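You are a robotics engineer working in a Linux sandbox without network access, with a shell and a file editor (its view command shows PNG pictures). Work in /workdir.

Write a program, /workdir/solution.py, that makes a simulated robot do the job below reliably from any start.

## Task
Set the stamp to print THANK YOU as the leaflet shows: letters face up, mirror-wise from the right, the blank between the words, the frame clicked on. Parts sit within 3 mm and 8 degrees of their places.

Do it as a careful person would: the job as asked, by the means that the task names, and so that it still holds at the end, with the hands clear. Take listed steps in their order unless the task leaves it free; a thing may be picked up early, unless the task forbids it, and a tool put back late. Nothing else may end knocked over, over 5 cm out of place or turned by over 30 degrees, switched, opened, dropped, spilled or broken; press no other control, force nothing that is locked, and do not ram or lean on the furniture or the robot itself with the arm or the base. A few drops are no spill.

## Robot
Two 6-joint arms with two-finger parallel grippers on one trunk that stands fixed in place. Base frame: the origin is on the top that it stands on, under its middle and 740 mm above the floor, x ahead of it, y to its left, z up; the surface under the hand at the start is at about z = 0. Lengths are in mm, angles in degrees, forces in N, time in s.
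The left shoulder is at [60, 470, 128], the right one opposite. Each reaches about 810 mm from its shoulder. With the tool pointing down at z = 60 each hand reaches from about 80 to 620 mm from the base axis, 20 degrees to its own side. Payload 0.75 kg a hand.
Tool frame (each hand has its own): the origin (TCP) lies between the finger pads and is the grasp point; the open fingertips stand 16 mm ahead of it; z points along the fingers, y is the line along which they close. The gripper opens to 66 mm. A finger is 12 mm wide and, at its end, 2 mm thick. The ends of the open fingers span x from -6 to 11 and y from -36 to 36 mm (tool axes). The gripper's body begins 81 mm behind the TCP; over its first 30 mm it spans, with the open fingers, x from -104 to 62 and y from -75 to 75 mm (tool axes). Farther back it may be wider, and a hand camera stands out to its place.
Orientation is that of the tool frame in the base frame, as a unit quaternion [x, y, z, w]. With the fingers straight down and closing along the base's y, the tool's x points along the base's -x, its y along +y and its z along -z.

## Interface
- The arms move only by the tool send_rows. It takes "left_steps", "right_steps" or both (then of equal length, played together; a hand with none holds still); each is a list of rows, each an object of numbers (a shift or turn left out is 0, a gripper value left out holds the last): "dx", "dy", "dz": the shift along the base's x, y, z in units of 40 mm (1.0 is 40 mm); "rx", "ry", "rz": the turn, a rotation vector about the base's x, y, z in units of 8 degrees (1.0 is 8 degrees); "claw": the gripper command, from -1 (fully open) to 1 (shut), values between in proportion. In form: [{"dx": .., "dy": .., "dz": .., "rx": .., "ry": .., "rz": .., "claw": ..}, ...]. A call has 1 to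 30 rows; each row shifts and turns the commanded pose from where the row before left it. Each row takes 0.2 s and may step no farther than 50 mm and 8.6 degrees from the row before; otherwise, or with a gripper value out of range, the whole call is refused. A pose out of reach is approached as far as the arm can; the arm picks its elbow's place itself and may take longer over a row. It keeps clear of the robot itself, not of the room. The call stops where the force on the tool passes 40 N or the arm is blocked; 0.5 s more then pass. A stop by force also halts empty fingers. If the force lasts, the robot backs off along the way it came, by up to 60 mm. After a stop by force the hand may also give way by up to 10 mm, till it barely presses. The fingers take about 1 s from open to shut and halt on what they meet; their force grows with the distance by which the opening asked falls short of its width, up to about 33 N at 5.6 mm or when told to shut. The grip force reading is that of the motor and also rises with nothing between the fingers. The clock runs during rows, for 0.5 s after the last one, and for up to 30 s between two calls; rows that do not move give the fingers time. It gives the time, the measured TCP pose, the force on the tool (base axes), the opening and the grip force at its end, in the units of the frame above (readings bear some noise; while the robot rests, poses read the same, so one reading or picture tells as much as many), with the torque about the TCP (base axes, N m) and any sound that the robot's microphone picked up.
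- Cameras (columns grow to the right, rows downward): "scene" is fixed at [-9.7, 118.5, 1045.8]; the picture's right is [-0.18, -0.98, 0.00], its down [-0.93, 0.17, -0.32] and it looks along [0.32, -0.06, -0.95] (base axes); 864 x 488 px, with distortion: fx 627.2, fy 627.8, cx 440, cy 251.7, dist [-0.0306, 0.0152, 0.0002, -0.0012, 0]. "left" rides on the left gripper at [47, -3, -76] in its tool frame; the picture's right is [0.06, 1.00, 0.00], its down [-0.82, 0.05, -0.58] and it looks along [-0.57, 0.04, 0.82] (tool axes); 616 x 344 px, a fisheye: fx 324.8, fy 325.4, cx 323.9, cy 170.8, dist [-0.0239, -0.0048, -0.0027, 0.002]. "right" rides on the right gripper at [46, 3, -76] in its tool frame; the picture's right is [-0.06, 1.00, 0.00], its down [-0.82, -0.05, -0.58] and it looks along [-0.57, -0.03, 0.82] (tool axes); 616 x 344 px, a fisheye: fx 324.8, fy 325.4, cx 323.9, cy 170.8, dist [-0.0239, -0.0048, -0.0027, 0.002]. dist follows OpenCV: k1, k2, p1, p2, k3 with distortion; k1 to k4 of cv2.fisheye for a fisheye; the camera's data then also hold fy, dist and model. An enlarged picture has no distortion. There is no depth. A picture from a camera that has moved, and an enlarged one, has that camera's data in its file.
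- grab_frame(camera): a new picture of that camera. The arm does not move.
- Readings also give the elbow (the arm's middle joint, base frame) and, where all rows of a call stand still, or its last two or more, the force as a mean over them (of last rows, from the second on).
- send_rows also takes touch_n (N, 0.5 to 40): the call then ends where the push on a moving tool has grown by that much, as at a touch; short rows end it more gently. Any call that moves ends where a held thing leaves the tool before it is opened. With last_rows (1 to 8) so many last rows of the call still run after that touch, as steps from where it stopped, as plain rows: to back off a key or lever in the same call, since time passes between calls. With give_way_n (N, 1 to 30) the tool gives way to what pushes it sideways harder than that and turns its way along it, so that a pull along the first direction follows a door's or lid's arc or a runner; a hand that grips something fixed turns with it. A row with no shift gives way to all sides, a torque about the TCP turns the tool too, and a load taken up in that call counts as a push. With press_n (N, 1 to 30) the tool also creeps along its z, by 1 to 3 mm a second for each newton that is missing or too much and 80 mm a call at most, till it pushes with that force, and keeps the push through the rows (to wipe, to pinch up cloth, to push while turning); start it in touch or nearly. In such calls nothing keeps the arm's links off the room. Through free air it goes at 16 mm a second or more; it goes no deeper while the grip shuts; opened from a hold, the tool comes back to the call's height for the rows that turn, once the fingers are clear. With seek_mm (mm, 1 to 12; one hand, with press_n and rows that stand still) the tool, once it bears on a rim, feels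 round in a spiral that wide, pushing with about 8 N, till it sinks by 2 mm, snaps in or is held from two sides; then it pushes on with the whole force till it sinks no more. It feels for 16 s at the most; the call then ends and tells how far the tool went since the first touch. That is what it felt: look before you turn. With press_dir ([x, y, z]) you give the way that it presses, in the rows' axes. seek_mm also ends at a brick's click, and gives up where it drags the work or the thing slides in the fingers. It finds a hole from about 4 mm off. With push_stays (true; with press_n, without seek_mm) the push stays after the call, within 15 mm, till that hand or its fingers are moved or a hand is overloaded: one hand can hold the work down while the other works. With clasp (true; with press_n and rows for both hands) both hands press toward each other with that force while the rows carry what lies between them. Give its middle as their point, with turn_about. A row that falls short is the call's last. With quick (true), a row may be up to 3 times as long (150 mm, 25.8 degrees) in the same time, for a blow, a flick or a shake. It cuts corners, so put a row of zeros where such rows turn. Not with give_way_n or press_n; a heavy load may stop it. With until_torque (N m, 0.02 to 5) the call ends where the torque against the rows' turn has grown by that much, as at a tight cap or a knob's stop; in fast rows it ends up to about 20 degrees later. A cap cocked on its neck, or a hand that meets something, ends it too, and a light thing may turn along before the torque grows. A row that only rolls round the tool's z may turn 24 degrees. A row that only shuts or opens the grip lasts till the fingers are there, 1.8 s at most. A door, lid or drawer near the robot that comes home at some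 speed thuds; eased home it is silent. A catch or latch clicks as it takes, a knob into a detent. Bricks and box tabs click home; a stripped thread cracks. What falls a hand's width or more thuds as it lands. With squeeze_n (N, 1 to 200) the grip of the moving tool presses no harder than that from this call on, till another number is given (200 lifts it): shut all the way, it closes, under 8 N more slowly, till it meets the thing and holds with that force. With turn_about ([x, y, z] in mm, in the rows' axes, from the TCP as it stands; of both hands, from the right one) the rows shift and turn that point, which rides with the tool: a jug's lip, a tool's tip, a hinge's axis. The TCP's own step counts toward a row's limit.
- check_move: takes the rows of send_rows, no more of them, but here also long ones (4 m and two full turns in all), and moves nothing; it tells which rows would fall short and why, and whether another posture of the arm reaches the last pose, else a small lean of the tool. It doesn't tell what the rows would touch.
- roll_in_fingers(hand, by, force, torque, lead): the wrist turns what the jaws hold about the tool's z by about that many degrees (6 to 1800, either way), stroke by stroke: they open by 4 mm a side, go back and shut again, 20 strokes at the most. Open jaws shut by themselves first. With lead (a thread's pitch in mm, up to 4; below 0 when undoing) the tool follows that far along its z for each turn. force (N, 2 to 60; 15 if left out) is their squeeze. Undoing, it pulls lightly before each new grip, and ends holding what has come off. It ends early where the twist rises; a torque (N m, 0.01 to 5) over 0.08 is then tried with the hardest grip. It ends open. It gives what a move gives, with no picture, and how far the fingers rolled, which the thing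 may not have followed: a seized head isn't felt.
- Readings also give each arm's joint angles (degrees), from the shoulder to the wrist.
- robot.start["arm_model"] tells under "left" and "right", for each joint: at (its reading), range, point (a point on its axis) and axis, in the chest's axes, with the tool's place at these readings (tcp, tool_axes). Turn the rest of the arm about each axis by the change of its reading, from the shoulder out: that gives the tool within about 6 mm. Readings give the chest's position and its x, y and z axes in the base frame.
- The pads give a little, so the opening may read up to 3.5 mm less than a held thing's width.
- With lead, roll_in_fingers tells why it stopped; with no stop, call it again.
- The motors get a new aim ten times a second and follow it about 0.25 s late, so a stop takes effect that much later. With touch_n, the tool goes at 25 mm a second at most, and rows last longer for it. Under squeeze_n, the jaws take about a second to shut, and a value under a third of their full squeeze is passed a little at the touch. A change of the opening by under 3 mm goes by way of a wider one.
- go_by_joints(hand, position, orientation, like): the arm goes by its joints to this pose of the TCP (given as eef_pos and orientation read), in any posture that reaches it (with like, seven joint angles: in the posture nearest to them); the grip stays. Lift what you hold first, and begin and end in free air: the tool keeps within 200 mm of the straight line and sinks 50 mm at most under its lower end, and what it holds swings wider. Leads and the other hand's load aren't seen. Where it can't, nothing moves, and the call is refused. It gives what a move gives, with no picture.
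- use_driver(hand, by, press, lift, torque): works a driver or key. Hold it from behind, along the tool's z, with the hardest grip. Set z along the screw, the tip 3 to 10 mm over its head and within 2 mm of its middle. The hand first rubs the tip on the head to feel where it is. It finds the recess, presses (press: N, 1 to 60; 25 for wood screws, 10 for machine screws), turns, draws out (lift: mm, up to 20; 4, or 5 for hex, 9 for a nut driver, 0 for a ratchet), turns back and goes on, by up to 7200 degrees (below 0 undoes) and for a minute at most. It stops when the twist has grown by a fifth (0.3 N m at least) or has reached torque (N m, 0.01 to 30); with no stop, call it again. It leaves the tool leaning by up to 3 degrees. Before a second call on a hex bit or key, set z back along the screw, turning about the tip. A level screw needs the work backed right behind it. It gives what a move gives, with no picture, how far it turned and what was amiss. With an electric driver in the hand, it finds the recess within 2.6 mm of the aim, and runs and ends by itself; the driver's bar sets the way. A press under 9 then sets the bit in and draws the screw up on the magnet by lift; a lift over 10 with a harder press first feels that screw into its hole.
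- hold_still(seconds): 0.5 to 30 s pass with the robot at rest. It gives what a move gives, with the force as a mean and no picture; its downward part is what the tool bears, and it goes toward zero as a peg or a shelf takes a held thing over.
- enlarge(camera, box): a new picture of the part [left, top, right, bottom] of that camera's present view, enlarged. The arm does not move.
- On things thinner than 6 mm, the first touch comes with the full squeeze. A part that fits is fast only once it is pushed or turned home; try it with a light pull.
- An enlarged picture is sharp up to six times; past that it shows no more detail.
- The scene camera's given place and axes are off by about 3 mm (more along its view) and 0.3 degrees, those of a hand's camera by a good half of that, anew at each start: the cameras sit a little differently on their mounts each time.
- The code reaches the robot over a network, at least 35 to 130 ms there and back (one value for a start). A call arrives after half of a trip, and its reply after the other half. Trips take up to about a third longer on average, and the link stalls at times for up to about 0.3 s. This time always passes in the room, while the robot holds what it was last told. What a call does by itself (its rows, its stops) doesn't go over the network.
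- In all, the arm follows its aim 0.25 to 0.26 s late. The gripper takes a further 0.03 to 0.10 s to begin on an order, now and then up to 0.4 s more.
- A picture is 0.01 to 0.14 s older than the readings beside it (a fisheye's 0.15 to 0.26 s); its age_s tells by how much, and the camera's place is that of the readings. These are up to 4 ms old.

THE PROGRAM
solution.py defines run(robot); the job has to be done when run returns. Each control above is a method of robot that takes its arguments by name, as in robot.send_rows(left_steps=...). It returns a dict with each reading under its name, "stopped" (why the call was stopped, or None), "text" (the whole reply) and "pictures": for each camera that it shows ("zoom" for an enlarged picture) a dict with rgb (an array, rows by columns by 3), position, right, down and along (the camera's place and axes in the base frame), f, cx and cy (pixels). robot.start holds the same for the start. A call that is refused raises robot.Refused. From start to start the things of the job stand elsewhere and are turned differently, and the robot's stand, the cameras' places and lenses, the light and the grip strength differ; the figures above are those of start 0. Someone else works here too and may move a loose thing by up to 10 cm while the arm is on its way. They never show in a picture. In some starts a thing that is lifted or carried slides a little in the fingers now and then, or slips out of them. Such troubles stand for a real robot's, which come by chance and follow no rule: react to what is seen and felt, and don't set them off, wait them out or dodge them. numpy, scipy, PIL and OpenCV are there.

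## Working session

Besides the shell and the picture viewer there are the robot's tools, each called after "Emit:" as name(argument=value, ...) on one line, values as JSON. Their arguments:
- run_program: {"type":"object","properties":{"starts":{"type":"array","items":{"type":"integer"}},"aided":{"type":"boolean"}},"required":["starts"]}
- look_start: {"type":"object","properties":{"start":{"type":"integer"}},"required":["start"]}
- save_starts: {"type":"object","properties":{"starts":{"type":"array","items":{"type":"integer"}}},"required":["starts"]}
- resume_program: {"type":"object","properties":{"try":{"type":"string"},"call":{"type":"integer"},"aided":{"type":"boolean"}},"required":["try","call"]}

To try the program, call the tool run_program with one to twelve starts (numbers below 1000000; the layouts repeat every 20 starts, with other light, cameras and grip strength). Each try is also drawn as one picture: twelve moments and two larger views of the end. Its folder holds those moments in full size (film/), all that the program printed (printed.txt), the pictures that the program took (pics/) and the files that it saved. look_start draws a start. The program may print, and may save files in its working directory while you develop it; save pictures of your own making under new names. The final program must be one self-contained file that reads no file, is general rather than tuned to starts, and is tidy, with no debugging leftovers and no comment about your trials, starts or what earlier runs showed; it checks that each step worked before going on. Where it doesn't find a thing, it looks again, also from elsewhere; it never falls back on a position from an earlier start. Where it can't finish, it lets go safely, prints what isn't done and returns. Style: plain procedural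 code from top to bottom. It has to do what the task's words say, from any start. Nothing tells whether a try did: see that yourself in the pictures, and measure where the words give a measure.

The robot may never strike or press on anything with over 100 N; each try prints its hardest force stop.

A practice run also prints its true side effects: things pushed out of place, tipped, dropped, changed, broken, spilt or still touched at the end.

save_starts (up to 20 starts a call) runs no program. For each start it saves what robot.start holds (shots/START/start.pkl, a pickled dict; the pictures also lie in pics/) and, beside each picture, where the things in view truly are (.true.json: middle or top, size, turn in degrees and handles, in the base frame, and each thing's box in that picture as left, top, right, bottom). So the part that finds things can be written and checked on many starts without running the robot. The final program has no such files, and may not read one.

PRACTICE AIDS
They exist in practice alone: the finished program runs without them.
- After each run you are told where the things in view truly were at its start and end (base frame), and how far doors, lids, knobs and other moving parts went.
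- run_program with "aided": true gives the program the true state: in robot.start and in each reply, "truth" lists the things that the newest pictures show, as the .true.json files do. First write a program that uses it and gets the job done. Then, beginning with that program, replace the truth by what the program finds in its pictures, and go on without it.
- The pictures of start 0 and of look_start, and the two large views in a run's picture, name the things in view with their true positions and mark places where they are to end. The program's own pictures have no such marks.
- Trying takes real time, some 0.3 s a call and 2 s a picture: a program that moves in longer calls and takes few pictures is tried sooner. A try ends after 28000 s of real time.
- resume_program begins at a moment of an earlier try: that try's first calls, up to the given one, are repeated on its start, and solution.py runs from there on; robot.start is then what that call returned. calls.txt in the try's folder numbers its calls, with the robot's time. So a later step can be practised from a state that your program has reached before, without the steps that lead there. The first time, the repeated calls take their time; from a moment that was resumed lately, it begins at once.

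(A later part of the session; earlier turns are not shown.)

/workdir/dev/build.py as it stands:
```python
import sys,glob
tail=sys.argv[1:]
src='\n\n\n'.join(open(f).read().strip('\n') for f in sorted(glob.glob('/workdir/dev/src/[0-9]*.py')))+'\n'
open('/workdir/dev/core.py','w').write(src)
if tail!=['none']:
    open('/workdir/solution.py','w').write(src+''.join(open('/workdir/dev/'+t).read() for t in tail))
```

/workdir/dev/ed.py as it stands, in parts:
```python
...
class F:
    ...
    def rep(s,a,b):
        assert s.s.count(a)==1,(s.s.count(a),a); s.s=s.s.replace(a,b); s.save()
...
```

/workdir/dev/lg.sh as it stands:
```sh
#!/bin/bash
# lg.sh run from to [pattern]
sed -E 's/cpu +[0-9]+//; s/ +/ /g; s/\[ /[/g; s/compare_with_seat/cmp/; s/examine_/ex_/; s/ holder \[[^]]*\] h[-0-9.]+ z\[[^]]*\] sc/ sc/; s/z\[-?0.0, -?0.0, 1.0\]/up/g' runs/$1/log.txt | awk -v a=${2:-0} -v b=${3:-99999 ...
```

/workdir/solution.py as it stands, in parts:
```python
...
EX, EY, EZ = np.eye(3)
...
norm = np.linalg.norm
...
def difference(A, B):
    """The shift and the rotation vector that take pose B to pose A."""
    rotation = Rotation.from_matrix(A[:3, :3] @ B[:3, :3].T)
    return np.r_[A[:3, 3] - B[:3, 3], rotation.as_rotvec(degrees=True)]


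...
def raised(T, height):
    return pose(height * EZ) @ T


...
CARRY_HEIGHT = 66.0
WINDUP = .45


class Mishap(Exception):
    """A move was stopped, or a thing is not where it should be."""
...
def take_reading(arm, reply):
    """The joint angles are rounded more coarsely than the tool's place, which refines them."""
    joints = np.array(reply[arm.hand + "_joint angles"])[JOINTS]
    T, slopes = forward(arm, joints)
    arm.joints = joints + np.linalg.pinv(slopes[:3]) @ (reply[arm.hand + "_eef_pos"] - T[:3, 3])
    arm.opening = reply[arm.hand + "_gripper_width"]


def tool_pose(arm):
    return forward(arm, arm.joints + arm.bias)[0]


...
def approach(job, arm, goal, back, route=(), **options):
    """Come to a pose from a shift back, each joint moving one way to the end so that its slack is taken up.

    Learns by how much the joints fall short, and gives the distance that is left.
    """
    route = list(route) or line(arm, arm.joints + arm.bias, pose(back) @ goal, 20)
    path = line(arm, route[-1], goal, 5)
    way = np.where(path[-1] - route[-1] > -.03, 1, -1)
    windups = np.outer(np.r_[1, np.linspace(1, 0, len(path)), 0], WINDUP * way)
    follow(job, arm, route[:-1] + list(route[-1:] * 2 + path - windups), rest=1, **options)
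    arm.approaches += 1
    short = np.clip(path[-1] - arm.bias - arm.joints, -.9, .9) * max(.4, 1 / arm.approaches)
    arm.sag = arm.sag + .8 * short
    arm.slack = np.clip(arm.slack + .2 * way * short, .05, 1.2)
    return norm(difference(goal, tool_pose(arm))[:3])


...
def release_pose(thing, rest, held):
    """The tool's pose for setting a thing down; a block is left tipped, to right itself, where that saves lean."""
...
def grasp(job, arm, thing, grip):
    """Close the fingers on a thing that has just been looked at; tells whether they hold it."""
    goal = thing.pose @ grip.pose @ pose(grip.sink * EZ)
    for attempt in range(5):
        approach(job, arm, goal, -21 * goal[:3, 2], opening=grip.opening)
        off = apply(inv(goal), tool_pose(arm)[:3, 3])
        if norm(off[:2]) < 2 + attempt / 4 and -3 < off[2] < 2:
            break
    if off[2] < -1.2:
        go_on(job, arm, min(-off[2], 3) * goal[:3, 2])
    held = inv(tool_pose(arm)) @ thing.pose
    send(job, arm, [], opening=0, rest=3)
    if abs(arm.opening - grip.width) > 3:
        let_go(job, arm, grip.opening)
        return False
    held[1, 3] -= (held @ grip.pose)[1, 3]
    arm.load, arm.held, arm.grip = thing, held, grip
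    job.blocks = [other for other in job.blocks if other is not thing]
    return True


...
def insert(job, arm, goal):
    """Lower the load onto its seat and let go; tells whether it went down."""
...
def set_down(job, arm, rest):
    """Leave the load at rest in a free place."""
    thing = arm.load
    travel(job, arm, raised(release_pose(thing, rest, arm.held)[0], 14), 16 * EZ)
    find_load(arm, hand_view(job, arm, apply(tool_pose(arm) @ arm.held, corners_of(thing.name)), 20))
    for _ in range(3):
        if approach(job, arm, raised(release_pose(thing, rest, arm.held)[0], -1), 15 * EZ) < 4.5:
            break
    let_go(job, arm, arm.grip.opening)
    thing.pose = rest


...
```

```bash
cd /workdir && bash dev/lg.sh 014_start40 135 275; echo; bash dev/lg.sh 013_start38 250 265
```

```text
[135 272.3s ] = cmp err [-1.1 0.5 16.6 0.4 0.6 -0.2] held [-0.8 -0.1 -1.7 -0.2 -0.2 0.3] sc [0.9, 0.72, 0.73]
[136 275.1s ] = approach [0.4 0.1 0.3]
[137 275.1s ] = cmp err [0.7 0.4 17.5 0.4 -0.3 0.2] held [-0.8 -0.1 -1.8 -0.2 -0.2 0.3] sc [0.89, 0.71, 0.71]
[139 277.1s ] = cmp err [0.1 0.4 5.7 0.5 -0.1 0.1] held [-0.8 -0. -1.8 -0.3 -0.2 0.3] sc [0.88, 0.72, 0.72]
[142 281.4s ] = insert True
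[143 281.4s ] = confirm_seat [0.5 0.4 0.2 1.1 -0.5 0.5] seated ('T', 'H', 'A', 'N', 'K') sc [0.73, 0.73, 0.92]
[143 281.4s ] move_on blank [279. 15. 9.] h79.3 up cl0.66 sc0.88
[143 281.4s ] = plan_move right cost 14 seat True grip [-3. 0. 32.2] h-0.0 z[0.0, 0.0, -1.0] tool [278.5 12.1 41.2] h79.3 z[0.0, -0.0, -1.0] -> [218.7 -101. 54.6] h-7.0 z[0.01, -0.01, -1.0]
[144 286.8s ] = approach [1.3 0.3 -2.6]
[145 286.8s ] = ex_block blank [279.9 16.1 9.5] h80.4 z[0.0, 0.01, 1.0] cl1.00 sc1.01 bias [-0. -0.9 1.3 1.5 -1.8 0.2]
[146 290.2s ] = approach [-0.6 0.3 0.8]
[147 291.8s ] = grasp True open 13.9 held [-0.2 -0.1 0.8 0.2 -0. 0.1]
[149 302.3s ] = approach [-0.8 -0.1 2.4]
[150 302.3s ] = cmp W err [-0.2 -0.4 42.1 -0.7 -1. 0.2] held [-0.6 -0.1 0.1 -0.2 0.7 -0. ] sc [0.89, 0.83, 0.83]
[151 305.3s ] = approach [-0.6 0.2 -0.2]
[152 305.3s ] = cmp err [-0.9 0.3 15.9 -0.1 -0. 0.2] held [-0.7 -0. 0.1 -0.3 0.5 -0. ] sc [0.84, 0.78, 0.78]
[154 307.4s ] = cmp err [-1. 0.4 4.9 0.1 -0.5 0.4] held [-1.3 -0.2 1.3 -0.1 0.8 -0.1] sc [0.83, 0.8, 0.8]
[157 311.6s ] = insert True
[158 311.6s ] = confirm_seat [0.7 -0.5 -0.5 -0.3 -0.8 0. ] seated ('T', 'H', 'A', 'N', 'K', 'blank') sc [0.77, 0.77, 0.9]
[158 311.6s ] inspect None [470.1 -98.3 7.2] h7.7 z[0.78, 0.63, 0.0] cl0.00 sc0.94
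[160 314.5s ] = ex_block None [469.8 -95.7 7.4] h-118.1 z[0.77, 0.64, -0.08] cl0.00 sc0.87 bias [-0. -0.9 1.3 1.5 -1.8 0.2]
[160 314.5s ] move_on None [469.8 -95.7 7.4] h-118.1 z[0.77, 0.64, -0.08] cl0.00 sc0.87
[160 314.5s ] = plan_move None
[160 314.5s ] MISHAP there is no way to grip the block
[160 314.5s ] recover 
[163 329.9s ] survey 
[177 329.9s ] holder [238.7 -103. 35.3] h-7.2 z[-0.0, 0.01, 1.0]
[177 329.9s ] frame frame [383.5 -25.8 24.3] h89.7 z[-0.01, 0.01, 1.0] cl0.00 sc0.00
[177 329.9s ] None [470.1 -98.3 7.2] h7.8 z[0.78, 0.63, 0.0] cl0.00 sc0.93
[177 329.9s ] inspect None [470.1 -98.3 7.2] h7.8 z[0.78, 0.63, 0.0] cl0.00 sc0.93
[179 370.4s ] = ex_block Y [469.2 -98.5 8. ] h124.9 z[0.78, 0.63, -0.0] cl1.00 sc1.00 bias [0.3 -0.1 0.1 -0.5 -0.2 -0.1]
[179 370.4s ] move_on Y [469.2 -98.5 8. ] h124.9 z[0.78, 0.63, -0.0] cl1.00 sc1.00
[179 370.4s ] = plan_move right cost 65 seat False grip [14.7 -0. 24.9] h180.0 z[-0.99, 0.0, 0.1] tool [488.4 -82.5 22.7] h-140.8 z[0.09, 0.05, -0.99] -> [183.8 38.4 21.9] h-120.0 z[0.05, 0.
[182 391.0s ] = approach [-0.4 -1.3 -4.1]
[183 391.0s ] = ex_block Y [471.1 -94. 7.9] h-109.7 z[0.77, 0.63, 0.02] cl1.00 sc1.00 bias [-0. -0.9 1.3 1.5 -1.8 0.2]
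[184 394.6s ] = approach [0.7 -1.6 -2. ]
[185 396.1s ] = grasp True open 13.9 held [-0.7 -0. -1.8 -0.2 -0.2 -0.1]
[185 396.1s ] set_down [171.3 16.8 7.2] h-120.0 z[0.5, 0.87, 0.0]
[186 400.8s ] = approach [2.4 0.8 0.5]
[188 403.1s ] = approach [-1.1 0.1 1.7]
[190 406.1s ] move_on Y [171.3 16.8 7.2] h-120.0 z[0.5, 0.87, 0.0] cl1.00 sc1.00
[190 406.1s ] = plan_move left cost 107 seat False grip [11.1 -0. 32.9] h-0.0 z[-0.87, 0.0, -0.5] tool [187.8 45.3 18.3] h-120.0 z[-0.25, -0.43, -0.87] -> [185.3 41. 36.7] h60.0 z[-0.35, -0.
[193 422.8s ] = approach [-0. 0.3 -1. ]
[194 422.8s ] = ex_block Y [169.4 17.3 7.4] h-156.5 z[0.49, 0.87, 0.0] cl1.00 sc1.00 bias [0.1 -0. 0. -0.2 -0.3 -0.1]
[195 426.0s ] = approach [-0.6 -0.7 1.3]
[196 427.4s ] = grasp True open 13.9 held [-1.4 0.1 0.7 -0.1 -0. 0.1]
[196 427.4s ] set_down [181.7 34.7 0. ] h60.0 up
[198 435.9s ] = approach [0.2 -1.4 1.3]
[200 438.2s ] = approach [-0.5 -0.3 1.9]
[202 441.2s ] move_on Y [181.7 34.7 0. ] h60.0 up cl1.00 sc1.00
[202 441.2s ] = plan_move right cost 9 seat True grip [-3. 0. 32.2] h-0.0 z[0.0, 0.0, -1.0] tool [180.2 32.1 32.2] h60.0 z[0.0, 0.0, -1.0] -> [198.3 -97.7 55.3] h-7.2 z[0.0, -0.01, -1.0]
[206 456.7s ] = approach [-0. -0.8 -0.4]
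[207 456.7s ] = ex_block Y [183.4 38. -0.1] h59.7 z[0.0, 0.01, 1.0] cl1.00 sc1.17 bias [-0. -1.1 1.6 1.6 -1.7 0.1]
[208 459.6s ] = approach [0.3 0.4 1.3]
[210 462.2s ] = grasp True open 13.9 held [0.3 -0. -1.2 0. 0. 0.1]
[211 466.4s ] = approach [-0.6 1.9 2.3]
[212 466.4s ] = cmp W err [0.4 4.3 44.7 -0.3 -1.1 -0.2] held [2.2 -0. -3.9 -0.2 0.8 0.1] sc [0.92, 0.8, 0.8]
[213 469.5s ] = approach [1.8 -0.1 -1.3]
[214 471.5s ] = approach [0.7 -1.2 0.1]
[215 471.5s ] = cmp err [0.6 -1.1 16.3 -0.3 0.2 -0.1] held [2.1 -0. -3.9 -0.3 0.6 0.2] sc [0.9, 0.78, 0.78]
[216 474.2s ] = approach [-0.2 0.2 0.1]
[217 474.2s ] = cmp err [-0.3 0.1 16.6 -0.3 0. 0.1] held [2.1 -0. -3.9 -0.3 0.6 0.2] sc [0.91, 0.75, 0.75]
[219 476.3s ] = cmp err [-0.3 0.2 6.3 -0.2 -0.1 0.1] held [2.2 -0. -4. -0.3 0.6 0.2] sc [0.88, 0.78, 0.78]
[222 480.4s ] = insert True
[223 480.4s ] = confirm_seat [0.1 0. -0.3 -0.2 -0.4 0.1] seated ('T', 'H', 'A', 'N', 'K', 'blank', 'Y') sc [0.77, 0.77, 0.91]
[223 480.4s ] move_on O [458.1 18.8 9. ] h99.8 up cl1.00 sc1.14
[223 480.4s ] = plan_move left cost 51 seat True grip [1.5 -0. 32.8] h-0.0 z[-0.41, 0.0, -0.91] tool [457.9 20.3 41.8] h99.8 z[0.07, -0.4, -0.91] -> [181.6 -97.5 56.4] h172.8 z[0.4, -0.05, -
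[226 491.9s ] = approach [-0.3 1.8 -3.4]
[227 491.9s ] = ex_block O [459. 19. 9.9] h100.2 z[0.0, 0.01, 1.0] cl1.00 sc1.16 bias [0.1 -0. 0. -0.2 -0.3 -0.1]
[228 494.6s ] = approach [-0.3 -1.5 -0.8]
[229 496.0s ] = grasp True open 13.9 held [1.1 -0.1 -1.4 0.3 0.3 0.1]
[230 500.6s ] = approach [-0.8 0.1 -0.7]
[231 500.6s ] = cmp W err [-1.4 -2.7 38.3 0.7 0.2 -0.1] held [1.5 -0.1 -1.4 0.1 0.1 -0.3] sc [0.86, 0.82, 0.82]
[232 504.1s ] = approach [-1. 0.5 -1.2]
[233 504.1s ] = cmp err [-1.4 0.2 15.3 -0.1 0.2 -0. ] held [1.5 -0. -1.4 0.1 0.2 -0.3] sc [0.84, 0.76, 0.76]
[234 507.0s ] = approach [-0.1 -0.1 0.3]
[235 507.0s ] = cmp err [-0.2 -0.1 17. -0.2 -0. -0. ] held [1.5 -0. -1.4 0.1 0.2 -0.4] sc [0.86, 0.77, 0.77]
[237 509.3s ] = cmp err [-0.3 -0.2 6.8 -0.2 0.1 -0.1] held [1.6 -0. -1.5 0.1 0.2 -0.4] sc [0.78, 0.76, 0.76]
[240 513.9s ] = insert True
[241 513.9s ] = confirm_seat [-0.4 0.1 0.1 0.2 -0.2 -0. ] seated ('T', 'H', 'A', 'N', 'K', 'blank', 'Y', 'O') sc [0.77, 0.77, 0.85]
[241 513.9s ] move_on U [236.1 191. 9. ] h-33.7 up cl1.00 sc1.19
[241 513.9s ] = plan_move left cost 41 seat True grip [1.9 0. 32.5] h180.0 z[0.1, 0.0, -0.99] tool [237.6 190. 41.5] h146.3 z[0.09, -0.06, -0.99] -> [167. -92.9 56.8] h173.3 z[0.1, -0.02, -1
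[242 518.5s ] = approach [1.7 -0.4 2.7]
[243 518.5s ] = ex_block U [236.7 191.3 9.1] h-33.9 up cl1.00 sc1.19 bias [0.1 0.1 0. -0.2 -0.1 -0.2]
[244 521.6s ] = approach [0.2 -0.4 1. ]
[245 523.1s ] = grasp True open 13.9 held [0.4 -0.1 1. 0.1 -0.2 -0.3]
[246 527.2s ] = approach [-1.6 0.5 -7.6]
[247 527.2s ] = cmp W err [-1.8 0.6 33.5 0.5 0.4 0.2] held [0.6 0.2 0.1 -0.3 0.1 -0.3] sc [0.87, 0.8, 0.81]
[248 530.7s ] = approach [0.1 -0.5 0.2]
[249 530.7s ] = cmp err [0.3 -0.5 17.2 0.1 -0.2 -0.3] held [0.6 0.1 0.3 -0.3 0.1 -0.3] sc [0.86, 0.78, 0.78]
[251 533.1s ] = cmp err [0.5 -1.1 12.5 -0.5 5.3 -0.6] held [0.6 0.2 0.2 -0.3 0.2 -0.3] sc [0.44, 0.45, 0.75]
[253 538.4s ] = approach [-0.4 -0.3 0.2]
[254 538.4s ] = cmp err [-3.1 -0.9 13.2 0.8 -4.9 -0.1] held [0.5 0.2 0.3 -0.3 0.2 -0.3] sc [0.46, 0.47, 0.71]
[255 542.9s ] = approach [0.4 -0.4 9.3]
[256 542.9s ] = cmp err [4.9 0.4 29. -1. 5.2 0.4] held [0.6 0.2 0.3 -0.5 0.1 -0.3] sc [0.49, 0.5, 0.79]
[257 547.1s ] = approach [-1.8 -1.1 -1.4]
[258 549.1s ] = approach [-0. 0.9 -1.8]
[259 549.1s ] = cmp err [-1.9 0.6 12.1 -0.3 -2.3 0. ] held [0.5 0.2 0.3 -0.5 0.1 -0.4] sc [0.54, 0.63, 0.75]
[261 554.5s ] = approach [0.5 0.8 -1.2]
[262 554.5s ] = cmp err [-0.9 -0.3 12.1 0.7 -3.5 1.2] held [0.5 0.2 0.3 -0.4 0.2 -0.4] sc [0.5, 0.53, 0.78]
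[264 558.1s ] = cmp err [-0.2 -0.2 6.9 0.6 -3.4 1.2] held [0.6 0.2 0.3 -0.4 0.2 -0.4] sc [0.84, 0.78, 0.78]
[267 562.8s ] = insert True
[268 562.8s ] = confirm_seat [-0.1 -0.1 -0.1 0.1 -0. 0.2] seated ('T', 'H', 'A', 'N', 'K', 'blank', 'Y', 'O', 'U') sc [0.78, 0.78, 0.85]
[268 562.8s ] check_letters 
[274 574.2s ] = check_letters ('T', 'H', 'A', 'N', 'K', 'blank', 'Y', 'O', 'U')
[274 574.2s ] move_on frame [383.5 -25.8 24.3] h89.7 z[-0.01, 0.01, 1.0] cl0.00 sc0.00
[274 574.2s ] = plan_move right cost 21 seat True grip [-28. 0. 8.5] h-0.0 z[0.0, 0.0, -1.0] tool [383.3 -53.7 33.1] h89.7 z[0.01, -0.01, -1.0] -> [211.1 -102. 52.5] h-8.0 z[-0.01, 0.0, -1.0
[275 580.7s ] = approach [-0.3 -0. -3. ]

[250 680.6s ] move_on A [240.2 -156.6 16.2] h60.0 z[0.5, 0.87, 0.0] cl1.00 sc0.93
[250 680.6s ] = plan_move right cost 109 seat False grip [-11.1 0. 32.9] h180.0 z[0.87, 0.0, -0.5] tool [256.7 -128.1 27.3] h-120.0 z[-0.25, -0.43, -0.87] -> [246.9 -145. 45.7] h-120.0 z[0.3
[251 692.4s ] = approach [0.8 0.2 -3.4]
[252 692.4s ] = ex_block A [240.6 -157.9 15.5] h74.4 z[0.5, 0.87, 0.01] cl1.00 sc0.97 bias [-0.3 0.1 -0.3 1.8 1.4 1.4]
[253 695.8s ] = approach [1.2 0. 1.3]
[255 698.2s ] = grasp True open 14.0 held [0.4 -0.1 -0.3 0.1 0.1 -0.1]
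[255 698.2s ] set_down [250.6 -138.7 9. ] h60.0 up
[256 703.1s ] = approach [-1.9 0.2 -0.6]
[258 704.1s ] = approach [-2.6 -6.4 11.3]
[260 707.6s ] move_on A [250.6 -138.7 9. ] h60.0 up cl1.00 sc0.97
[260 707.6s ] = plan_move right cost 11 seat True grip [3. 0. 32.2] h180.0 z[0.0, 0.0, -1.0] tool [252.1 -136.1 41.2] h-120.0 z[0.0, 0.0, -1.0] -> [196. -52.7 53.3] h56.2 z[0.11, 0.01, -0.99
[261 709.2s ] = approach [-14.1 -21.7 13.4]
[262 709.2s ] = ex_block None bias [-0.3 0.1 -0.3 1.8 1.4 1.4]
[262 709.2s ] MISHAP the A is not where it was
[262 709.2s ] recover 
[265 716.0s ] survey 
```

```bash
cd /workdir && grep -n -B6 -A16 MISHAP runs/014_start50/log.txt | sed -E 's/cpu +[0-9]+//; s/ +/ /g' | cut -c1-200; echo; grep -E "inspect|search_further|examine_block|survey|move_on| blank " runs/014_start47/log.txt | sed -E 's/cpu +[0-9]+//; s/ +/ /g' | cut -c1-150
```

```text
112-[131 273.2s ] = insert True
113-[132 273.2s ] = confirm_seat [-0.5 -0.2 -0. 0.1 -0.1 -0.1] seated ('T', 'H', 'A', 'N', 'K') sc [0.83, 0.83, 0.92]
114-[132 273.2s ] move_on blank [411. 132.8 9. ] h-6.7 z[0.0, -0.0, 1.0] cl1.00 sc0.99
115-[132 273.2s ] = plan_move left cost 9 seat True grip [ 3. 0. 32.2] h180.0 z[0.0, 0.0, -1.0] tool [414.1 132.4 41.2] h173.3 z[-0.0, 0.0, -1.0] -> [286.2 -1. 54.1] h-89.4 z[0.0, -0.0, -1.0]
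116-[135 282.3s ] = approach [-0.4 0.7 0.9]
117-[136 282.3s ] = examine_block None bias [ 0.4 0.2 -0.2 -3.3 2.1 0.5]
118:[136 282.3s ] MISHAP the blank is not where it was
119-[136 282.3s ] recover 
120-[139 287.6s ] survey 
121-[151 287.6s ] holder [288.6 -18.1 36.3] h-89.7 z[0.0, -0.01, 1.0]
122-[151 287.6s ] frame frame [383.9 -17.6 24.2] h-89.6 z[-0.0, -0.01, 1.0] cl0.00 sc0.00
123-[151 287.6s ] leaflet [508.9 -4.6 0. ] h-85.3 z[-0.86, -0.07, 0.5]
124-[151 287.6s ] board [339.5 -17.3 9. ] h90.2 z[0.0, 0.0, 1.0]
125-[151 287.6s ] blank [424.3 219.7 9. ] h-10.5 z[-0.0, -0.0, 1.0] cl0.61 sc1.02
126-[151 287.6s ] Y [147.1 -13.2 0. ] h-92.8 z[-0.0, -0.0, 1.0] cl1.00 sc1.05
127-[151 287.6s ] E [ 275. -278. 9.] h-83.3 z[-0.0, 0.0, 1.0] cl1.00 sc1.17
128-[151 287.6s ] O [134.1 60.1 0. ] h15.9 z[-0.0, -0.0, 1.0] cl1.00 sc1.17
129-[151 287.6s ] L [ 339.9 -227.8 9. ] h94.5 z[-0.0, 0.0, 1.0] cl1.00 sc1.18
130-[151 287.6s ] S [273.4 242.3 9. ] h-99.2 z[-0.0, -0.0, 1.0] cl1.00 sc1.18
131-[151 287.6s ] U [335.3 308.2 0. ] h74.5 z[-0.0, -0.0, 1.0] cl1.00 sc1.20
132-[151 287.6s ] = survey 
133-[151 287.6s ] move_on blank [424.3 219.7 9. ] h-10.5 z[-0.0, -0.0, 1.0] cl0.61 sc1.02
134-[151 287.6s ] = plan_move left cost 9 seat True grip [-3. 0. 32.2] h-0.0 z[0.0, 0.0, -1.0] tool [421.4 220.3 41.2] h-10.5 z[0.0, 0.0, -1.0] -> [288.6 3.5 56.7] h-89.7 z[-0.0, 0.01, -1.0]

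[ 6 3.8s ] survey 
[ 15 3.8s ] = survey 
[ 21 66.8s ] move_on T [ 407.5 -357.3 0. ] h-151.3 z[0.0, 0.0, 1.0] cl0.32 sc0.96
[ 25 75.2s ] = examine_block T [ 413.8 -350.4 0.8] h-151.1 z[0.0, 0.0, 1.0] cl1.00 sc1.16 bias [-0.3 -0.7 0.6 4.8 -1.5 1.7]
[ 39 94.8s ] move_on H [227.2 176.5 9. ] h-25.9 z[0.0, -0.0, 1.0] cl0.75 sc1.12
[ 44 107.6s ] = examine_block H [228.9 177.4 8.9] h-27.3 z[0.0, 0.0, 1.0] cl1.00 sc1.20 bias [ 2.6 -0.5 1. -4.2 -2.1 1.7]
[ 59 131.9s ] move_on A [ 295.2 -200.6 9. ] h-103.2 z[-0.0, 0.0, 1.0] cl0.43 sc1.14
[ 63 141.8s ] = examine_block A [ 296.2 -199.5 8.7] h-102.2 z[0.0, 0.01, 1.0] cl1.00 sc1.24 bias [-0.3 -1.3 1.5 4.8 -2. 1.6]
[ 76 166.2s ] move_on N [372.9 168.7 9. ] h-157.3 z[-0.0, 0.0, 1.0] cl0.59 sc1.13
[ 80 179.5s ] = examine_block N [374.3 166.7 9. ] h-158.9 z[0.0, 0.0, 1.0] cl1.00 sc1.22 bias [ 2.6 -0.7 1.3 -4.4 -2.1 1.8]
[ 92 197.3s ] move_on K [447.2 -70.5 9. ] h156.1 z[0.0, 0.0, 1.0] cl0.41 sc1.02
[ 96 210.7s ] = examine_block K [448.3 -63.1 11.2] h157.4 z[0.01, -0.0, 1.0] cl1.00 sc1.21 bias [-0.3 -1.3 1.5 4.8 -2. 1.6]
[113 233.5s ] inspect E [ 269.1 -282.5 9. ] h-82.3 z[-0.0, 0.0, 1.0] cl0.40 sc1.13
[115 236.3s ] = examine_block E [ 270.3 -281.1 7.8] h-83.7 z[0.01, 0.0, 1.0] cl1.00 sc1.21 bias [-0.3 -1.5 1.5 4.8 -1.9 1.5]
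[115 236.3s ] inspect S [269.6 236.6 9. ] h-99.7 z[0.0, 0.0, 1.0] cl0.76 sc1.12
[119 245.8s ] = examine_block S [271.2 237.2 8.3] h-99.0 z[0.01, -0.0, 1.0] cl1.00 sc1.07 bias [ 2.7 -0.8 1.3 -4.5 -2.1 1.9]
[119 245.8s ] inspect Y [186.8 54.3 0. ] h1.6 z[0.0, 0.0, 1.0] cl0.70 sc1.10
[121 248.4s ] = examine_block Y [186.8 55.7 1. ] h2.5 z[0.0, 0.0, 1.0] cl1.00 sc1.16 bias [ 2.8 -0.5 1.1 -4.6 -2.1 2. ]
[121 248.4s ] inspect O [ 423.3 -132.4 9. ] h142.7 z[0.0, 0.0, 1.0] cl0.40 sc1.06
[125 256.2s ] = examine_block O [ 425.2 -129.1 10.4] h143.9 z[0.0, 0.01, 1.0] cl1.00 sc1.13 bias [-0.5 -1.2 1.5 4.9 -1.7 1.4]
[125 256.2s ] inspect L [ 333.8 -232.3 9. ] h93.3 z[-0.0, 0.0, 1.0] cl0.40 sc0.90
[127 258.3s ] = examine_block L [ 334.3 -232.1 8. ] h94.3 z[0.01, 0.0, 1.0] cl1.00 sc1.13 bias [-0.5 -1.3 1.5 4.9 -1.7 1.4]
[127 258.3s ] search_further [array([460. , 341.7, 0. ])]
[127 258.3s ] survey_again 
[131 266.0s ] survey 
[138 266.0s ] = survey 
[140 309.8s ] = search_further 
[140 309.8s ] search_further [array([460. , 341.7, 0. ])]
[142 311.8s ] = search_further 
[142 311.8s ] search_further [array([220. , -68.3, 0. ])]
[144 317.2s ] = search_further 
[144 317.2s ] search_further [array([340. , 341.7, 0. ])]
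[146 329.2s ] = search_further 
[146 329.2s ] move_on blank [ 335.5 -217.2 9. ] h93.5 z[0.0, 0.0, 1.0] cl0.10 sc0.86
[150 348.2s ] = examine_block L [ 335.8 -231.4 9.5] h94.1 z[0.0, 0.01, 1.0] cl1.00 sc1.18 bias [-0.5 -1.3 1.6 4.9 -2. 1.5]
[150 348.2s ] inspect None [406.2 316.8 12.6] h158.4 z[0.36, 0.91, -0.19] cl0.00 sc0.74
[154 357.2s ] = examine_block blank [407.9 312.7 12. ] h157.0 z[0.38, 0.91, -0.19] cl1.00 sc0.77 bias [ 2.5 -0.7 1.3 -4.5 -2.2 0.7]
[154 357.2s ] move_on blank [407.9 312.7 12. ] h157.0 z[0.38, 0.91, -0.19] cl1.00 sc0.77
[157 380.6s ] = examine_block blank [408. 313.6 11.9] h156.8 z[0.39, 0.9, -0.19] cl1.00 sc0.72 bias [ 2.6 -0.7 1.2 -4.5 -2.1 0.7]
[165 397.3s ] move_on blank [336.3 163.2 21.6] h120.0 z[0.85, 0.49, -0.19] cl1.00 sc0.72
[167 408.5s ] = examine_block blank [335.1 161.8 20.1] h122.2 z[0.83, 0.52, -0.2] cl1.00 sc0.87 bias [ 2.6 -0.9 1.2 -4.9 -1.7 2.5]
[177 430.2s ] move_on blank [ 250.6 -173.3 9. ] h0.0 z[0.0, 0.0, 1.0] cl1.00 sc0.87
[181 439.6s ] = examine_block blank [ 257.9 -167. 8.5] h2.6 z[-0.0, 0.0, 1.0] cl1.00 sc0.95 bias [-0.5 -1.4 1.5 5. -2. 1.5]
[193 456.8s ] move_on Y [186.8 54.3 0. ] h1.4 z[0.0, 0.0, 1.0] cl1.00 sc1.11
[195 460.2s ] = examine_block Y [187. 54.2 0.8] h2.8 z[0.0, 0.0, 1.0] cl1.00 sc1.18 bias [-0.5 -1.2 1.4 4.9 -2.1 1.6]
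[209 484.7s ] move_on O [ 423.6 -120. 9. ] h141.4 z[0.0, -0.0, 1.0] cl1.00 sc0.91
[211 488.7s ] = examine_block O [ 424.6 -124.1 9.2] h143.2 z[0.01, -0.01, 1.0] cl1.00 sc1.23 bias [-0.2 -1.1 1.3 5. -2.3 1.7]
[225 509.6s ] move_on U [186.4 232.6 12.6] h59.7 z[-0.85, 0.5, -0.19] cl1.00 sc0.86
[230 540.6s ] = examine_block U [189.3 236.3 12.6] h60.9 z[-0.86, 0.48, -0.19] cl1.00 sc0.88 bias [ 2.7 -0.9 1. -4.7 -1.8 2.5]
[240 560.4s ] move_on U [440.3 183.5 21.6] h120.0 z[-0.85, -0.49, -0.19] cl1.00 sc0.88
[242 573.9s ] = examine_block None [432.9 178.8 5.3] h118.4 z[-0.33, -0.15, 0.93] cl0.00 sc0.81 bias [ 2.7 -0.9 1. -4.7 -1.8 2.5]
[242 573.9s ] move_on None [432.9 178.8 5.3] h118.4 z[-0.33, -0.15, 0.93] cl0.00 sc0.81
[244 587.4s ] = examine_block None [440.6 185.3 22.3] h119.2 z[-0.85, -0.48, -0.2] cl0.00 sc0.85 bias [ 2.7 -0.7 1. -4.4 -1.7 2.4]
[244 587.4s ] move_on None [440.6 185.3 22.3] h119.2 z[-0.85, -0.48, -0.2] cl0.00 sc0.85
[246 593.4s ] = examine_block None [443.2 185.8 20.4] h118.0 z[-0.86, -0.47, -0.19] cl0.00 sc0.83 bias [ 2.7 -0.7 1. -4.4 -1.7 2.4]
[257 617.0s ] move_on None [181.7 69.3 0. ] h90.0 z[0.0, 0.0, 1.0] cl0.00 sc0.83
[260 631.8s ] = examine_block U [194.2 71.5 1.1] h90.5 z[-0.0, -0.0, 1.0] cl1.00 sc1.09 bias [ 2.7 -0.5 1.1 -4.4 -1.7 2.4]
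[260 631.8s ] move_on U [194.2 71.5 1.1] h90.5 z[-0.0, -0.0, 1.0] cl1.00 sc1.09
[264 641.5s ] = examine_block U [193. 70.7 0.2] h90.5 z[0.01, -0.01, 1.0] cl1.00 sc1.20 bias [-0.2 -1. 1.3 4.7 -2.3 1.6]
[283 670.7s ] move_on frame [376.6 -20.9 24.3] h88.7 z[-0.0, 0.01, 1.0] cl0.00 sc0.00
```

```bash
cd /workdir && cat dev/src/50_survey.py
```

```text
# ---------------------------------------------------------------- finding the things

LEAFLET_AREA = (400, -300), (700, 300)
BLOCK_COUNT = len(WORD) + len(SPARES)


def headings(place, rest, yaws):
    return [pose(place) @ spin(yaw * EZ) @ rest for yaw in yaws]


def turned(T, yaws):
    return [moved(T, np.r_[0, 0, 0, yaw * EZ]) for yaw in yaws]


def middle_of(T):
    return apply(T, BLOCK_MIDDLE)


def resting_poses(place):
    """The ways in which a block can rest on a place, leaving out those that look alike."""
    return [T for tilt, stop in ((0 * EX, 180), (90 * EY, 360), (101 * EX, 360))
            for T in headings(place, lying_on(0, spin(tilt) @ pose(-BLOCK_MIDDLE)), range(0, stop, 15))]


def any_poses(middle):
    """Poses of a block, turned every way about its middle."""
    tilts = [(0, 0), (180, 0)] + list(product(range(26, 180, 32), range(0, 180, 45))) + [(90, 0)]
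    return [T for tilt, roll in tilts
            for T in headings(middle, spin(tilt * EY) @ spin(roll * EZ) @ pose(-BLOCK_MIDDLE), range(0, 360, 20))]


def contrasts(view, part, T):
    """How well each pair of points across a large part's border suits it in colour: -1 to 1, and 0 if unseen."""
    inside, outside = apply(T, part.border.inside), apply(T, part.border.outside)
    levels = np.log(sample(view.image, project(view, [inside, outside])) + 10) @ part.border.tone
    seen, eye = in_sight(view, inside) & in_sight(view, outside), apply(inv(T), view.camera[:3, 3])
    seen &= ~hidden(part, part.border.inside, eye) & ~hidden(part, part.border.outside, eye)
    return np.tanh((levels[0] - levels[1] - part.border.least) / .15) * seen


def stands_out(view, part, T):
    return contrasts(view, part, T).mean()


def search(view, part, rest, detail, places, yaws=range(0, 360, 5)):
    """The best fit of a large part that rests near any of the places."""
    def best(hits, count):
        return [T for _, T in sorted(hits, key=lambda hit: -hit[0] - .2 * stands_out(view, part, hit[1]))[:count]]

    hits = [hit for place in places for hit in slide_search(view, part, headings(place, rest, yaws), 65, detail)[:4]]
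    for count, spacing, zoom in ((50, 1.5, 1), (16, .7, 2)):
        hits = [hit for T in best(hits, count) for hit in
                slide_search(view, part, turned(T, spacing * np.arange(-2, 3)), 8 / zoom / detail, zoom * detail)[:1]]
    fits = [fit(view, part, T, RESTING, 1.2 / detail) for T in best(hits, 8)]
    return max(fits, key=lambda found: merit(found) + .5 * stands_out(view, part, found.pose),
               default=Record(pose=rest, score=0, share=0, evidence=0))


def refine(view, part, T, reach, slack=FREE, yaws=(0,)):
    """Fit a large part near a pose, from several heights and once more from the best fit."""
    guesses = [raised(guess, height) for guess in turned(T, yaws) for height in (-reach / 2, 0, reach / 2)]
    found = locate(view, part, guesses, reach, slack, 5, 1, min(1.6, 12 / reach))
    rolled = [found.pose @ spin(roll * EX) for roll in (-2.5, 0, 2.5)]
    return max([found] + [fit(view, part, start, slack) for start in rolled], key=merit)


def true_ends(view, part, found, slack=FREE):
    """The holder also fits when it is slid along by whole pockets; its ends and letters tell where it truly is."""
    def support(rival):
        return rival.evidence + 4 * np.maximum(contrasts(view, part, rival.pose), 0).sum()

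    rivals = [fit(view, part, found.pose @ pose(count * PITCH * EX), (2, 2, 2, 1, 1, 1), .8) for count in range(-4, 5)]
    best = max(rivals, key=support)
    return found if best is rivals[4] else fit(view, part, best.pose, slack)


def woodiness(view, T):
    """The share of a block that looks warm in colour, less the share that looks cool; the type is just dark."""
    points = apply(T, list(product((-5, 0, 5), (-5, 0, 5), (3, 9, 15, 22))))
    red, green, blue = sample(view.image, project(view, points)[None])[0].T
    warm, cool = (red > 1.05 * green) & (red > 1.12 * blue), (red < 1.02 * green) & (green > 40)
    seen = in_sight(view, points)
    return (warm[seen].sum() - cool[seen].sum()) / max(seen.sum(), 12)


def gap_in_view(view, A, B):
    """How far apart two blocks seem in a picture, in mm."""
    return norm(project(view, middle_of(A)) - project(view, middle_of(B))) / pixels_per_mm(view, middle_of(A))


def worth(found):
    """Of two fits of a block, the one that explains more of the picture is the likelier."""
    return merit(found) + .003 * (found.evidence - 30)


def polish(view, part, T, slack):
    """Fit a block; where its height is free, from several depths along the line of sight."""
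    sight = middle_of(T) - view.camera[:3, 3]
    starts = [pose(share * sight) @ T for share in ((0,) if slack is RESTING else (0, -.05, .05))]
    return max((fit(view, part, start, slack) for start in starts), key=worth)


def identify(view, starts, slack):
    """Fit a block from some guesses and read its letter."""
    readings = []
    for found in sorted((fit(view, block_shape(None), T, slack, 2) for T in starts), key=worth)[-3:]:
        name, T, clarity = read_letter(view, found.pose)
        plain = None
        if clarity < .3 or name == "blank":
            plain = polish(view, block_shape("blank"), found.pose, slack)
            found = max(polish(view, block_shape(None), found.pose, slack), plain, key=worth)
            name, T, clarity = read_letter(view, found.pose)
        if clarity >= .3 and name != "blank":
            found = polish(view, block_shape(name), T, slack)
            name, T, clarity = read_letter(view, found.pose)
        if name == "blank" and found is not plain:
            clarity *= .3
        score = worth(found) + .12 * clarity * (name != "blank") + .04 * T[2, 2]
        readings.append(Record(pose=T, name=name, clarity=clarity, score=score, share=found.share, checked=False))
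    return max(readings, key=lambda block: block.score)


def find_blocks(view, guesses, reach, slack, least=.68):
    """The blocks near these groups of guessed poses that fit with at least some score."""
    hits = [hit for group in guesses for hit in slide_search(view, block_shape(None), group, reach, 1.1, 2)]
    heaps, blocks = [], []
    for score, T in sorted((hit for hit in hits if hit[0] > .2), key=lambda hit: -hit[0])[:800]:
        heap = next((heap for heap in heaps if gap_in_view(view, heap[0], T) < 10), None)
        if heap is not None:
            heap.append(T)
        elif score > .26 and woodiness(view, T) > .2:
            heaps.append([T])
    for heap in heaps:
        if all(gap_in_view(view, block.pose, heap[0]) > 14 for block in blocks if block.score > .8):
            standing = [T for T in heap[5:] if T[2, 2] > .9]
            blocks.append(identify(view, heap[:5] + standing[:2], slack))
    return distinct(view, [block for block in blocks if block.score > least and woodiness(view, block.pose) > .55])


def distinct(view, blocks):
    kept = []
    for block in sorted(blocks, key=lambda block: -block.score * (1 + block.share)):
        if all(gap_in_view(view, other.pose, block.pose) > 12 for other in kept):
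            kept.append(block)
    return kept


def hide_behind_parts(job, view):
    """Leave out of a block's fit what the larger things and the seated letters cover."""
    view.covers = [(part, T) for part, T in known_parts(job) if all(T is not block.pose for block in job.blocks)]


def along_sight(view, point, rise):
    """The shift along the line of sight by which a point rises so much."""
    ray = point - view.camera[:3, 3]
    return pose(rise * ray / ray[2])


def beside(T, point):
    """How far a point lies beside the holder's body or the frame, at this pose."""
    return norm(np.maximum(abs(apply(inv(T), point)[:2]) - (104, 20), 0))


def blocks_in(job, view, thorough):
    """All loose blocks in a picture; a thorough search also takes in those that lie on the holder or the frame."""
    hide_behind_parts(job, view)
    places = np.array([place + surface(job, place) * EZ for place in grid(60)])
    pixels, edge = project(view, places), 35 * np.array([[pixels_per_mm(view, place)] for place in places])
    shown = ((pixels > -edge) & (pixels < view.masked.shape[::-1] + edge)).all(1) & (edge[:, 0] < 300)
    blocks = find_blocks(view, [resting_poses(place) for place in places[shown]], 33, RESTING)
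    for block in blocks:
        middle = middle_of(block.pose)
        gap = apply(block.pose, BLOCK_CORNERS)[:, 2].min() - surface(job, middle)
        block.pose = along_sight(view, middle, -gap) @ block.pose
    for T in (job.holder, job.frame and job.frame.pose):
        if T is not None:
            blocks = [block for block in blocks if beside(T, middle_of(block.pose)) > 2]
            tops = apply(T, [(x, 0, 12) for x in (-80, -27, 27, 80)])
            tops = tops[in_sight(view, tops + 20 * EZ) & thorough]
            blocks += find_blocks(view, [any_poses(top) for top in tops], 30, LOOSE)
    return unseated(job, view, blocks)


def unseated(job, view, blocks):
    return [block for block in blocks
            if all(gap_in_view(view, job.holder @ seat(name), block.pose) > 9 for name in job.seated)]


def nearer_way_round(T, other):
    return min(T, T @ spin(180 * EZ), key=lambda way: norm(difference(way, other)[3:]))


def note_block(job, block):
    """Enter a block in the list, in place of what was known of it."""
    for old in list(job.blocks):
        near = norm(middle_of(old.pose) - middle_of(block.pose)) < 13
        if near and old.clarity > block.clarity and angle(old.pose[:3, 2], block.pose[:3, 2]) < 25:
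            block.name, block.clarity, block.pose = old.name, old.clarity, nearer_way_round(block.pose, old.pose)
        if near or (old.name == block.name and block.clarity > .8):
            job.blocks = [other for other in job.blocks if other is not old]
    job.blocks.append(block)


def scene_view(job, low, high):
    """An enlarged part of the scene camera's picture, with the arms masked."""
    size = np.array(job.scene.masked.shape[::-1])
    box = [int(value) for value in (*np.clip(low, 0, size - 40), *np.clip(high, 40, size))]
    view = make_view(job.robot.enlarge(camera="scene", box=box)["pictures"]["zoom"])
    view.camera = job.levelling @ view.camera
    return masking(view, [solid for arm in job.arms for solid in arm_solids(arm)])


def scene_closeup(job, part, T):
    pixels = project(job.scene, apply(T, part.edges[:, :3]))
    return scene_view(job, pixels.min(0) - 20, pixels.max(0) + 20)


def scene_tiles(job):
    """Enlarged pictures that cover the work area."""
    places = grid(30)
    places = places[in_sight(job.scene, places)]
    pixels, scale = project(job.scene, places), pixels_per_mm(job.scene, places.mean(0))
    size = np.array(job.scene.masked.shape[::-1]) * max(scale / 2.1, 1 / 6)
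    overlap = 40 * scale
    low, high = pixels.min(0) - overlap / 2, pixels.max(0) + overlap / 2
    counts = np.maximum(np.ceil((high - low - overlap) / (size - overlap)), 1).astype(int)
    for corner in product(*map(np.linspace, low, high - size, counts)):
        if (abs(pixels - corner - size / 2) < size / 2 - overlap / 2).all(1).any():
            yield scene_view(job, corner, corner + size)


def level_scene(job):
    """Find the board, and correct the scene camera's pose so that the board lies flat on the table."""
    whole, part = scene_view(job, (0, 0), job.scene.masked.shape[::-1]), board_shape()
    T = search(whole, part, pose(BOARD_HEIGHT * EZ), .15, grid(110), range(0, 180, 4)).pose
    T = max((T @ pose(x * EX) for x in sorted(range(-300, 301, 5), key=abs)), key=lambda T: stands_out(whole, part, T))
    view = scene_closeup(job, part, T)
    starts = [T @ pose((x, y, 0)) for x, y in product((-12, 0, 12), (-5, 0, 5))]
    found = max((fit(view, part, start, (8, 8, 8, .3, .3, 1), 5) for start in starts), key=merit)
    job.board = pose((*found.pose[:2, 3], BOARD_HEIGHT), turn(heading(found.pose) * EZ))
    if found.score > .5:
        job.levelling = job.board @ inv(found.pose)


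def find_leaflet(job, view):
    found = search(view, leaflet_shape(), spin(60 * EX), .15, grid(110, LEAFLET_AREA), range(-130, -49, 4))
    if merit(found) + .3 * stands_out(view, leaflet_shape(), found.pose) > .57:
        job.leaflet = found.pose


def settled(job, view, T, underside):
    """The pose, moved along the line of sight till the part rests on the ground or the battens, if they are near."""
    gap = min(point[2] - surface(job, point) for point in apply(T, underside))
    on_battens = (abs(abs(apply(inv(job.board), T[:3, 3])[:2]) - (0, 45)) < (40, 30)).all()
    if on_battens and underside is FRAME_CORNERS:
        gap -= BATTEN_HEIGHT
    return along_sight(view, T[:3, 3], -gap) @ T if abs(gap) < 10 else T


def find_large(job, view, part, heights, places, closeup, known):
    """The holder or the frame, looked for first where it was: its pose, or None."""
    for height in [None] * (known is not None) + heights:
        rough = known if height is None else search(view, part, pose(height * EZ), .3, places).pose
        close = closeup(part, rough)
        close.covers = [(frame_shape(), job.frame.pose)] if job.frame else []
        found = true_ends(close, part, refine(close, part, rough, 12, yaws=(-2, 0, 2)))
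        if height is None and found.score > .75 and found.share > .25:
            return found.pose
        if merit(found) > max(.68, .8 - .5 * stands_out(close, part, found.pose)):
            return found.pose
    return None


def frame_missing(job):
    return job.frame is None and "frame" not in job.seated


def find_frame_and_holder(job, view, places, closeup):
    """Look for whichever of the two is missing."""
    if frame_missing(job):
        T = find_large(job, view, frame_shape(), [20, 50], places, closeup, job.last_frame)
        job.frame = None if T is None else Record(name="frame", pose=settled(job, view, T, FRAME_CORNERS))
    if job.holder is None:
        T = find_large(job, view, holder_shape(job.seated), [HOLDER_HEIGHT + 7], places, closeup, job.last_holder)
        job.holder = None if T is None else settled(job, view, T, HOLDER_UNDERSIDE)


def survey(job, thorough):
    """Find the things with the scene camera, and list the places to look at with the hands, the likeliest first."""
    whole = scene_view(job, (0, 0), job.scene.masked.shape[::-1])
    if job.leaflet is None:
        find_leaflet(job, whole)
    find_frame_and_holder(job, whole, grid(110), lambda part, T: scene_closeup(job, part, T))
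    if len(job.seated) < len(WORD) and (job.holder is not None or not job.seated):
        blocks = [block for view in scene_tiles(job) for block in blocks_in(job, view, thorough)]
        for block in distinct(job.scene, blocks)[::-1]:
            if block.clarity > .8 or all(gap_in_view(whole, block.pose, T) > 8 for T in job.phantoms):
                note_block(job, block)
    places = grid(150)
    spots = places[:, None] + grid(30, ((-75, -75), (75, 75)))
    hide_behind_parts(job, whole)
    open_to_view = in_sight(whole, spots.reshape(-1, 3)).reshape(spots.shape[:2])
    promise = 400 * open_to_view.mean(1) if job.last_seen is None else norm(places - job.last_seen, axis=1)
    job.unsearched = list(places[np.argsort(promise)])
```

```bash
cd /workdir && cat dev/ed.py && cat > /tmp/e1.py <<'E'
import sys; sys.path.insert(0,'/workdir/dev')
from ed import *
F('40').rep('''WINDUP = .45
''','''WINDUP = .45
BEARING_FORCE = 7.0
''')
F('40').rep('''    arm.opening = reply[arm.hand + "_gripper_width"]
''','''    arm.opening = reply[arm.hand + "_gripper_width"]
    arm.bearing = reply[arm.hand + "_wrist_force"][2] > BEARING_FORCE
''')
F('40').rep('''    Learns by how much the joints fall short, and gives the distance that is left.
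''','''    Learns by how much the joints fall short in free air, and gives the distance that is left.
''')
F('40').rep('''    arm.approaches += 1
    short = np.clip(path[-1] - arm.bias - arm.joints, -.9, .9) * max(.4, 1 / arm.approaches)
    arm.sag = arm.sag + .8 * short
    arm.slack = np.clip(arm.slack + .2 * way * short, .05, 1.2)
    return norm(difference(goal, tool_pose(arm))[:3])
''','''    left = difference(goal, tool_pose(arm))[:3]
    if arm.bearing and left[2] < -10:
        raise Mishap("something is in the way")
    if not arm.bearing:
        arm.approaches += 1
        short = np.clip(path[-1] - arm.bias - arm.joints, -.9, .9) * max(.4, 1 / arm.approaches)
        arm.sag = arm.sag + .8 * short
        arm.slack = np.clip(arm.slack + .2 * way * short, .05, 1.2)
    return norm(left)
''')
F('70').rep('''        if norm(off[:2]) < 2 + attempt / 4 and -3 < off[2] < 2:
            break
    if off[2] < -1.2:
''','''        if arm.bearing:
            goal = raised(goal, max(0, tool_pose(arm)[2, 3] - goal[2, 3]) + .5)
        elif norm(off[:2]) < 2 + attempt / 4 and -3 < off[2] < 2:
            break
    if off[2] < -1.2 and not arm.bearing:
''')
F('70').rep('''        if approach(job, arm, raised(release_pose(thing, rest, arm.held)[0], -1), 15 * EZ) < 4.5:
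''','''        if approach(job, arm, raised(release_pose(thing, rest, arm.held)[0], -1), 15 * EZ) < 4.5 or arm.bearing:
''')
E
python /tmp/e1.py && python dev/build.py trace.py && python dev/lint.py; grep -n "bearing" solution.py
```

```text
import re
class F:
    def __init__(s,name):
        import glob
        s.p=glob.glob(f'/workdir/dev/src/{name}*')[0] if name[0].isdigit() else name; s.s=open(s.p).read()
    def rep(s,a,b):
        assert s.s.count(a)==1,(s.s.count(a),a); s.s=s.s.replace(a,b); s.save()
    def cut(s,name,new):
        m=re.search(r'^def '+name+r'\(.*?(?=^def |^@cache|^# ---|\Z)',s.s,re.S|re.M); assert m,name
        s.s=s.s[:m.start()]+(new.strip('\n')+'\n\n\n' if new else '')+s.s[m.end():]; s.save()
    def save(s): open(s.p,'w').write(s.s.rstrip('\n')+'\n')
unused local search_further T
unused local search_further part
['------------------------- poses\n\ndef pose(place=(0, 0, 0)', '-------- looking with the hands\n\ndef look_from(job, point', '------------ handling the parts\n\ndef grasp(job, arm, thin']
triple blank [] 1854 lines
629:    arm.bearing = reply[arm.hand + "_wrist_force"][2] > BEARING_FORCE
718:    if arm.bearing and left[2] < -10:
720:    if not arm.bearing:
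1554:        if arm.bearing:
1558:    if off[2] < -1.2 and not arm.bearing:
1656:        if approach(job, arm, raised(release_pose(thing, rest, arm.held)[0], -1), 15 * EZ) < 4.5 or arm.bearing:
```

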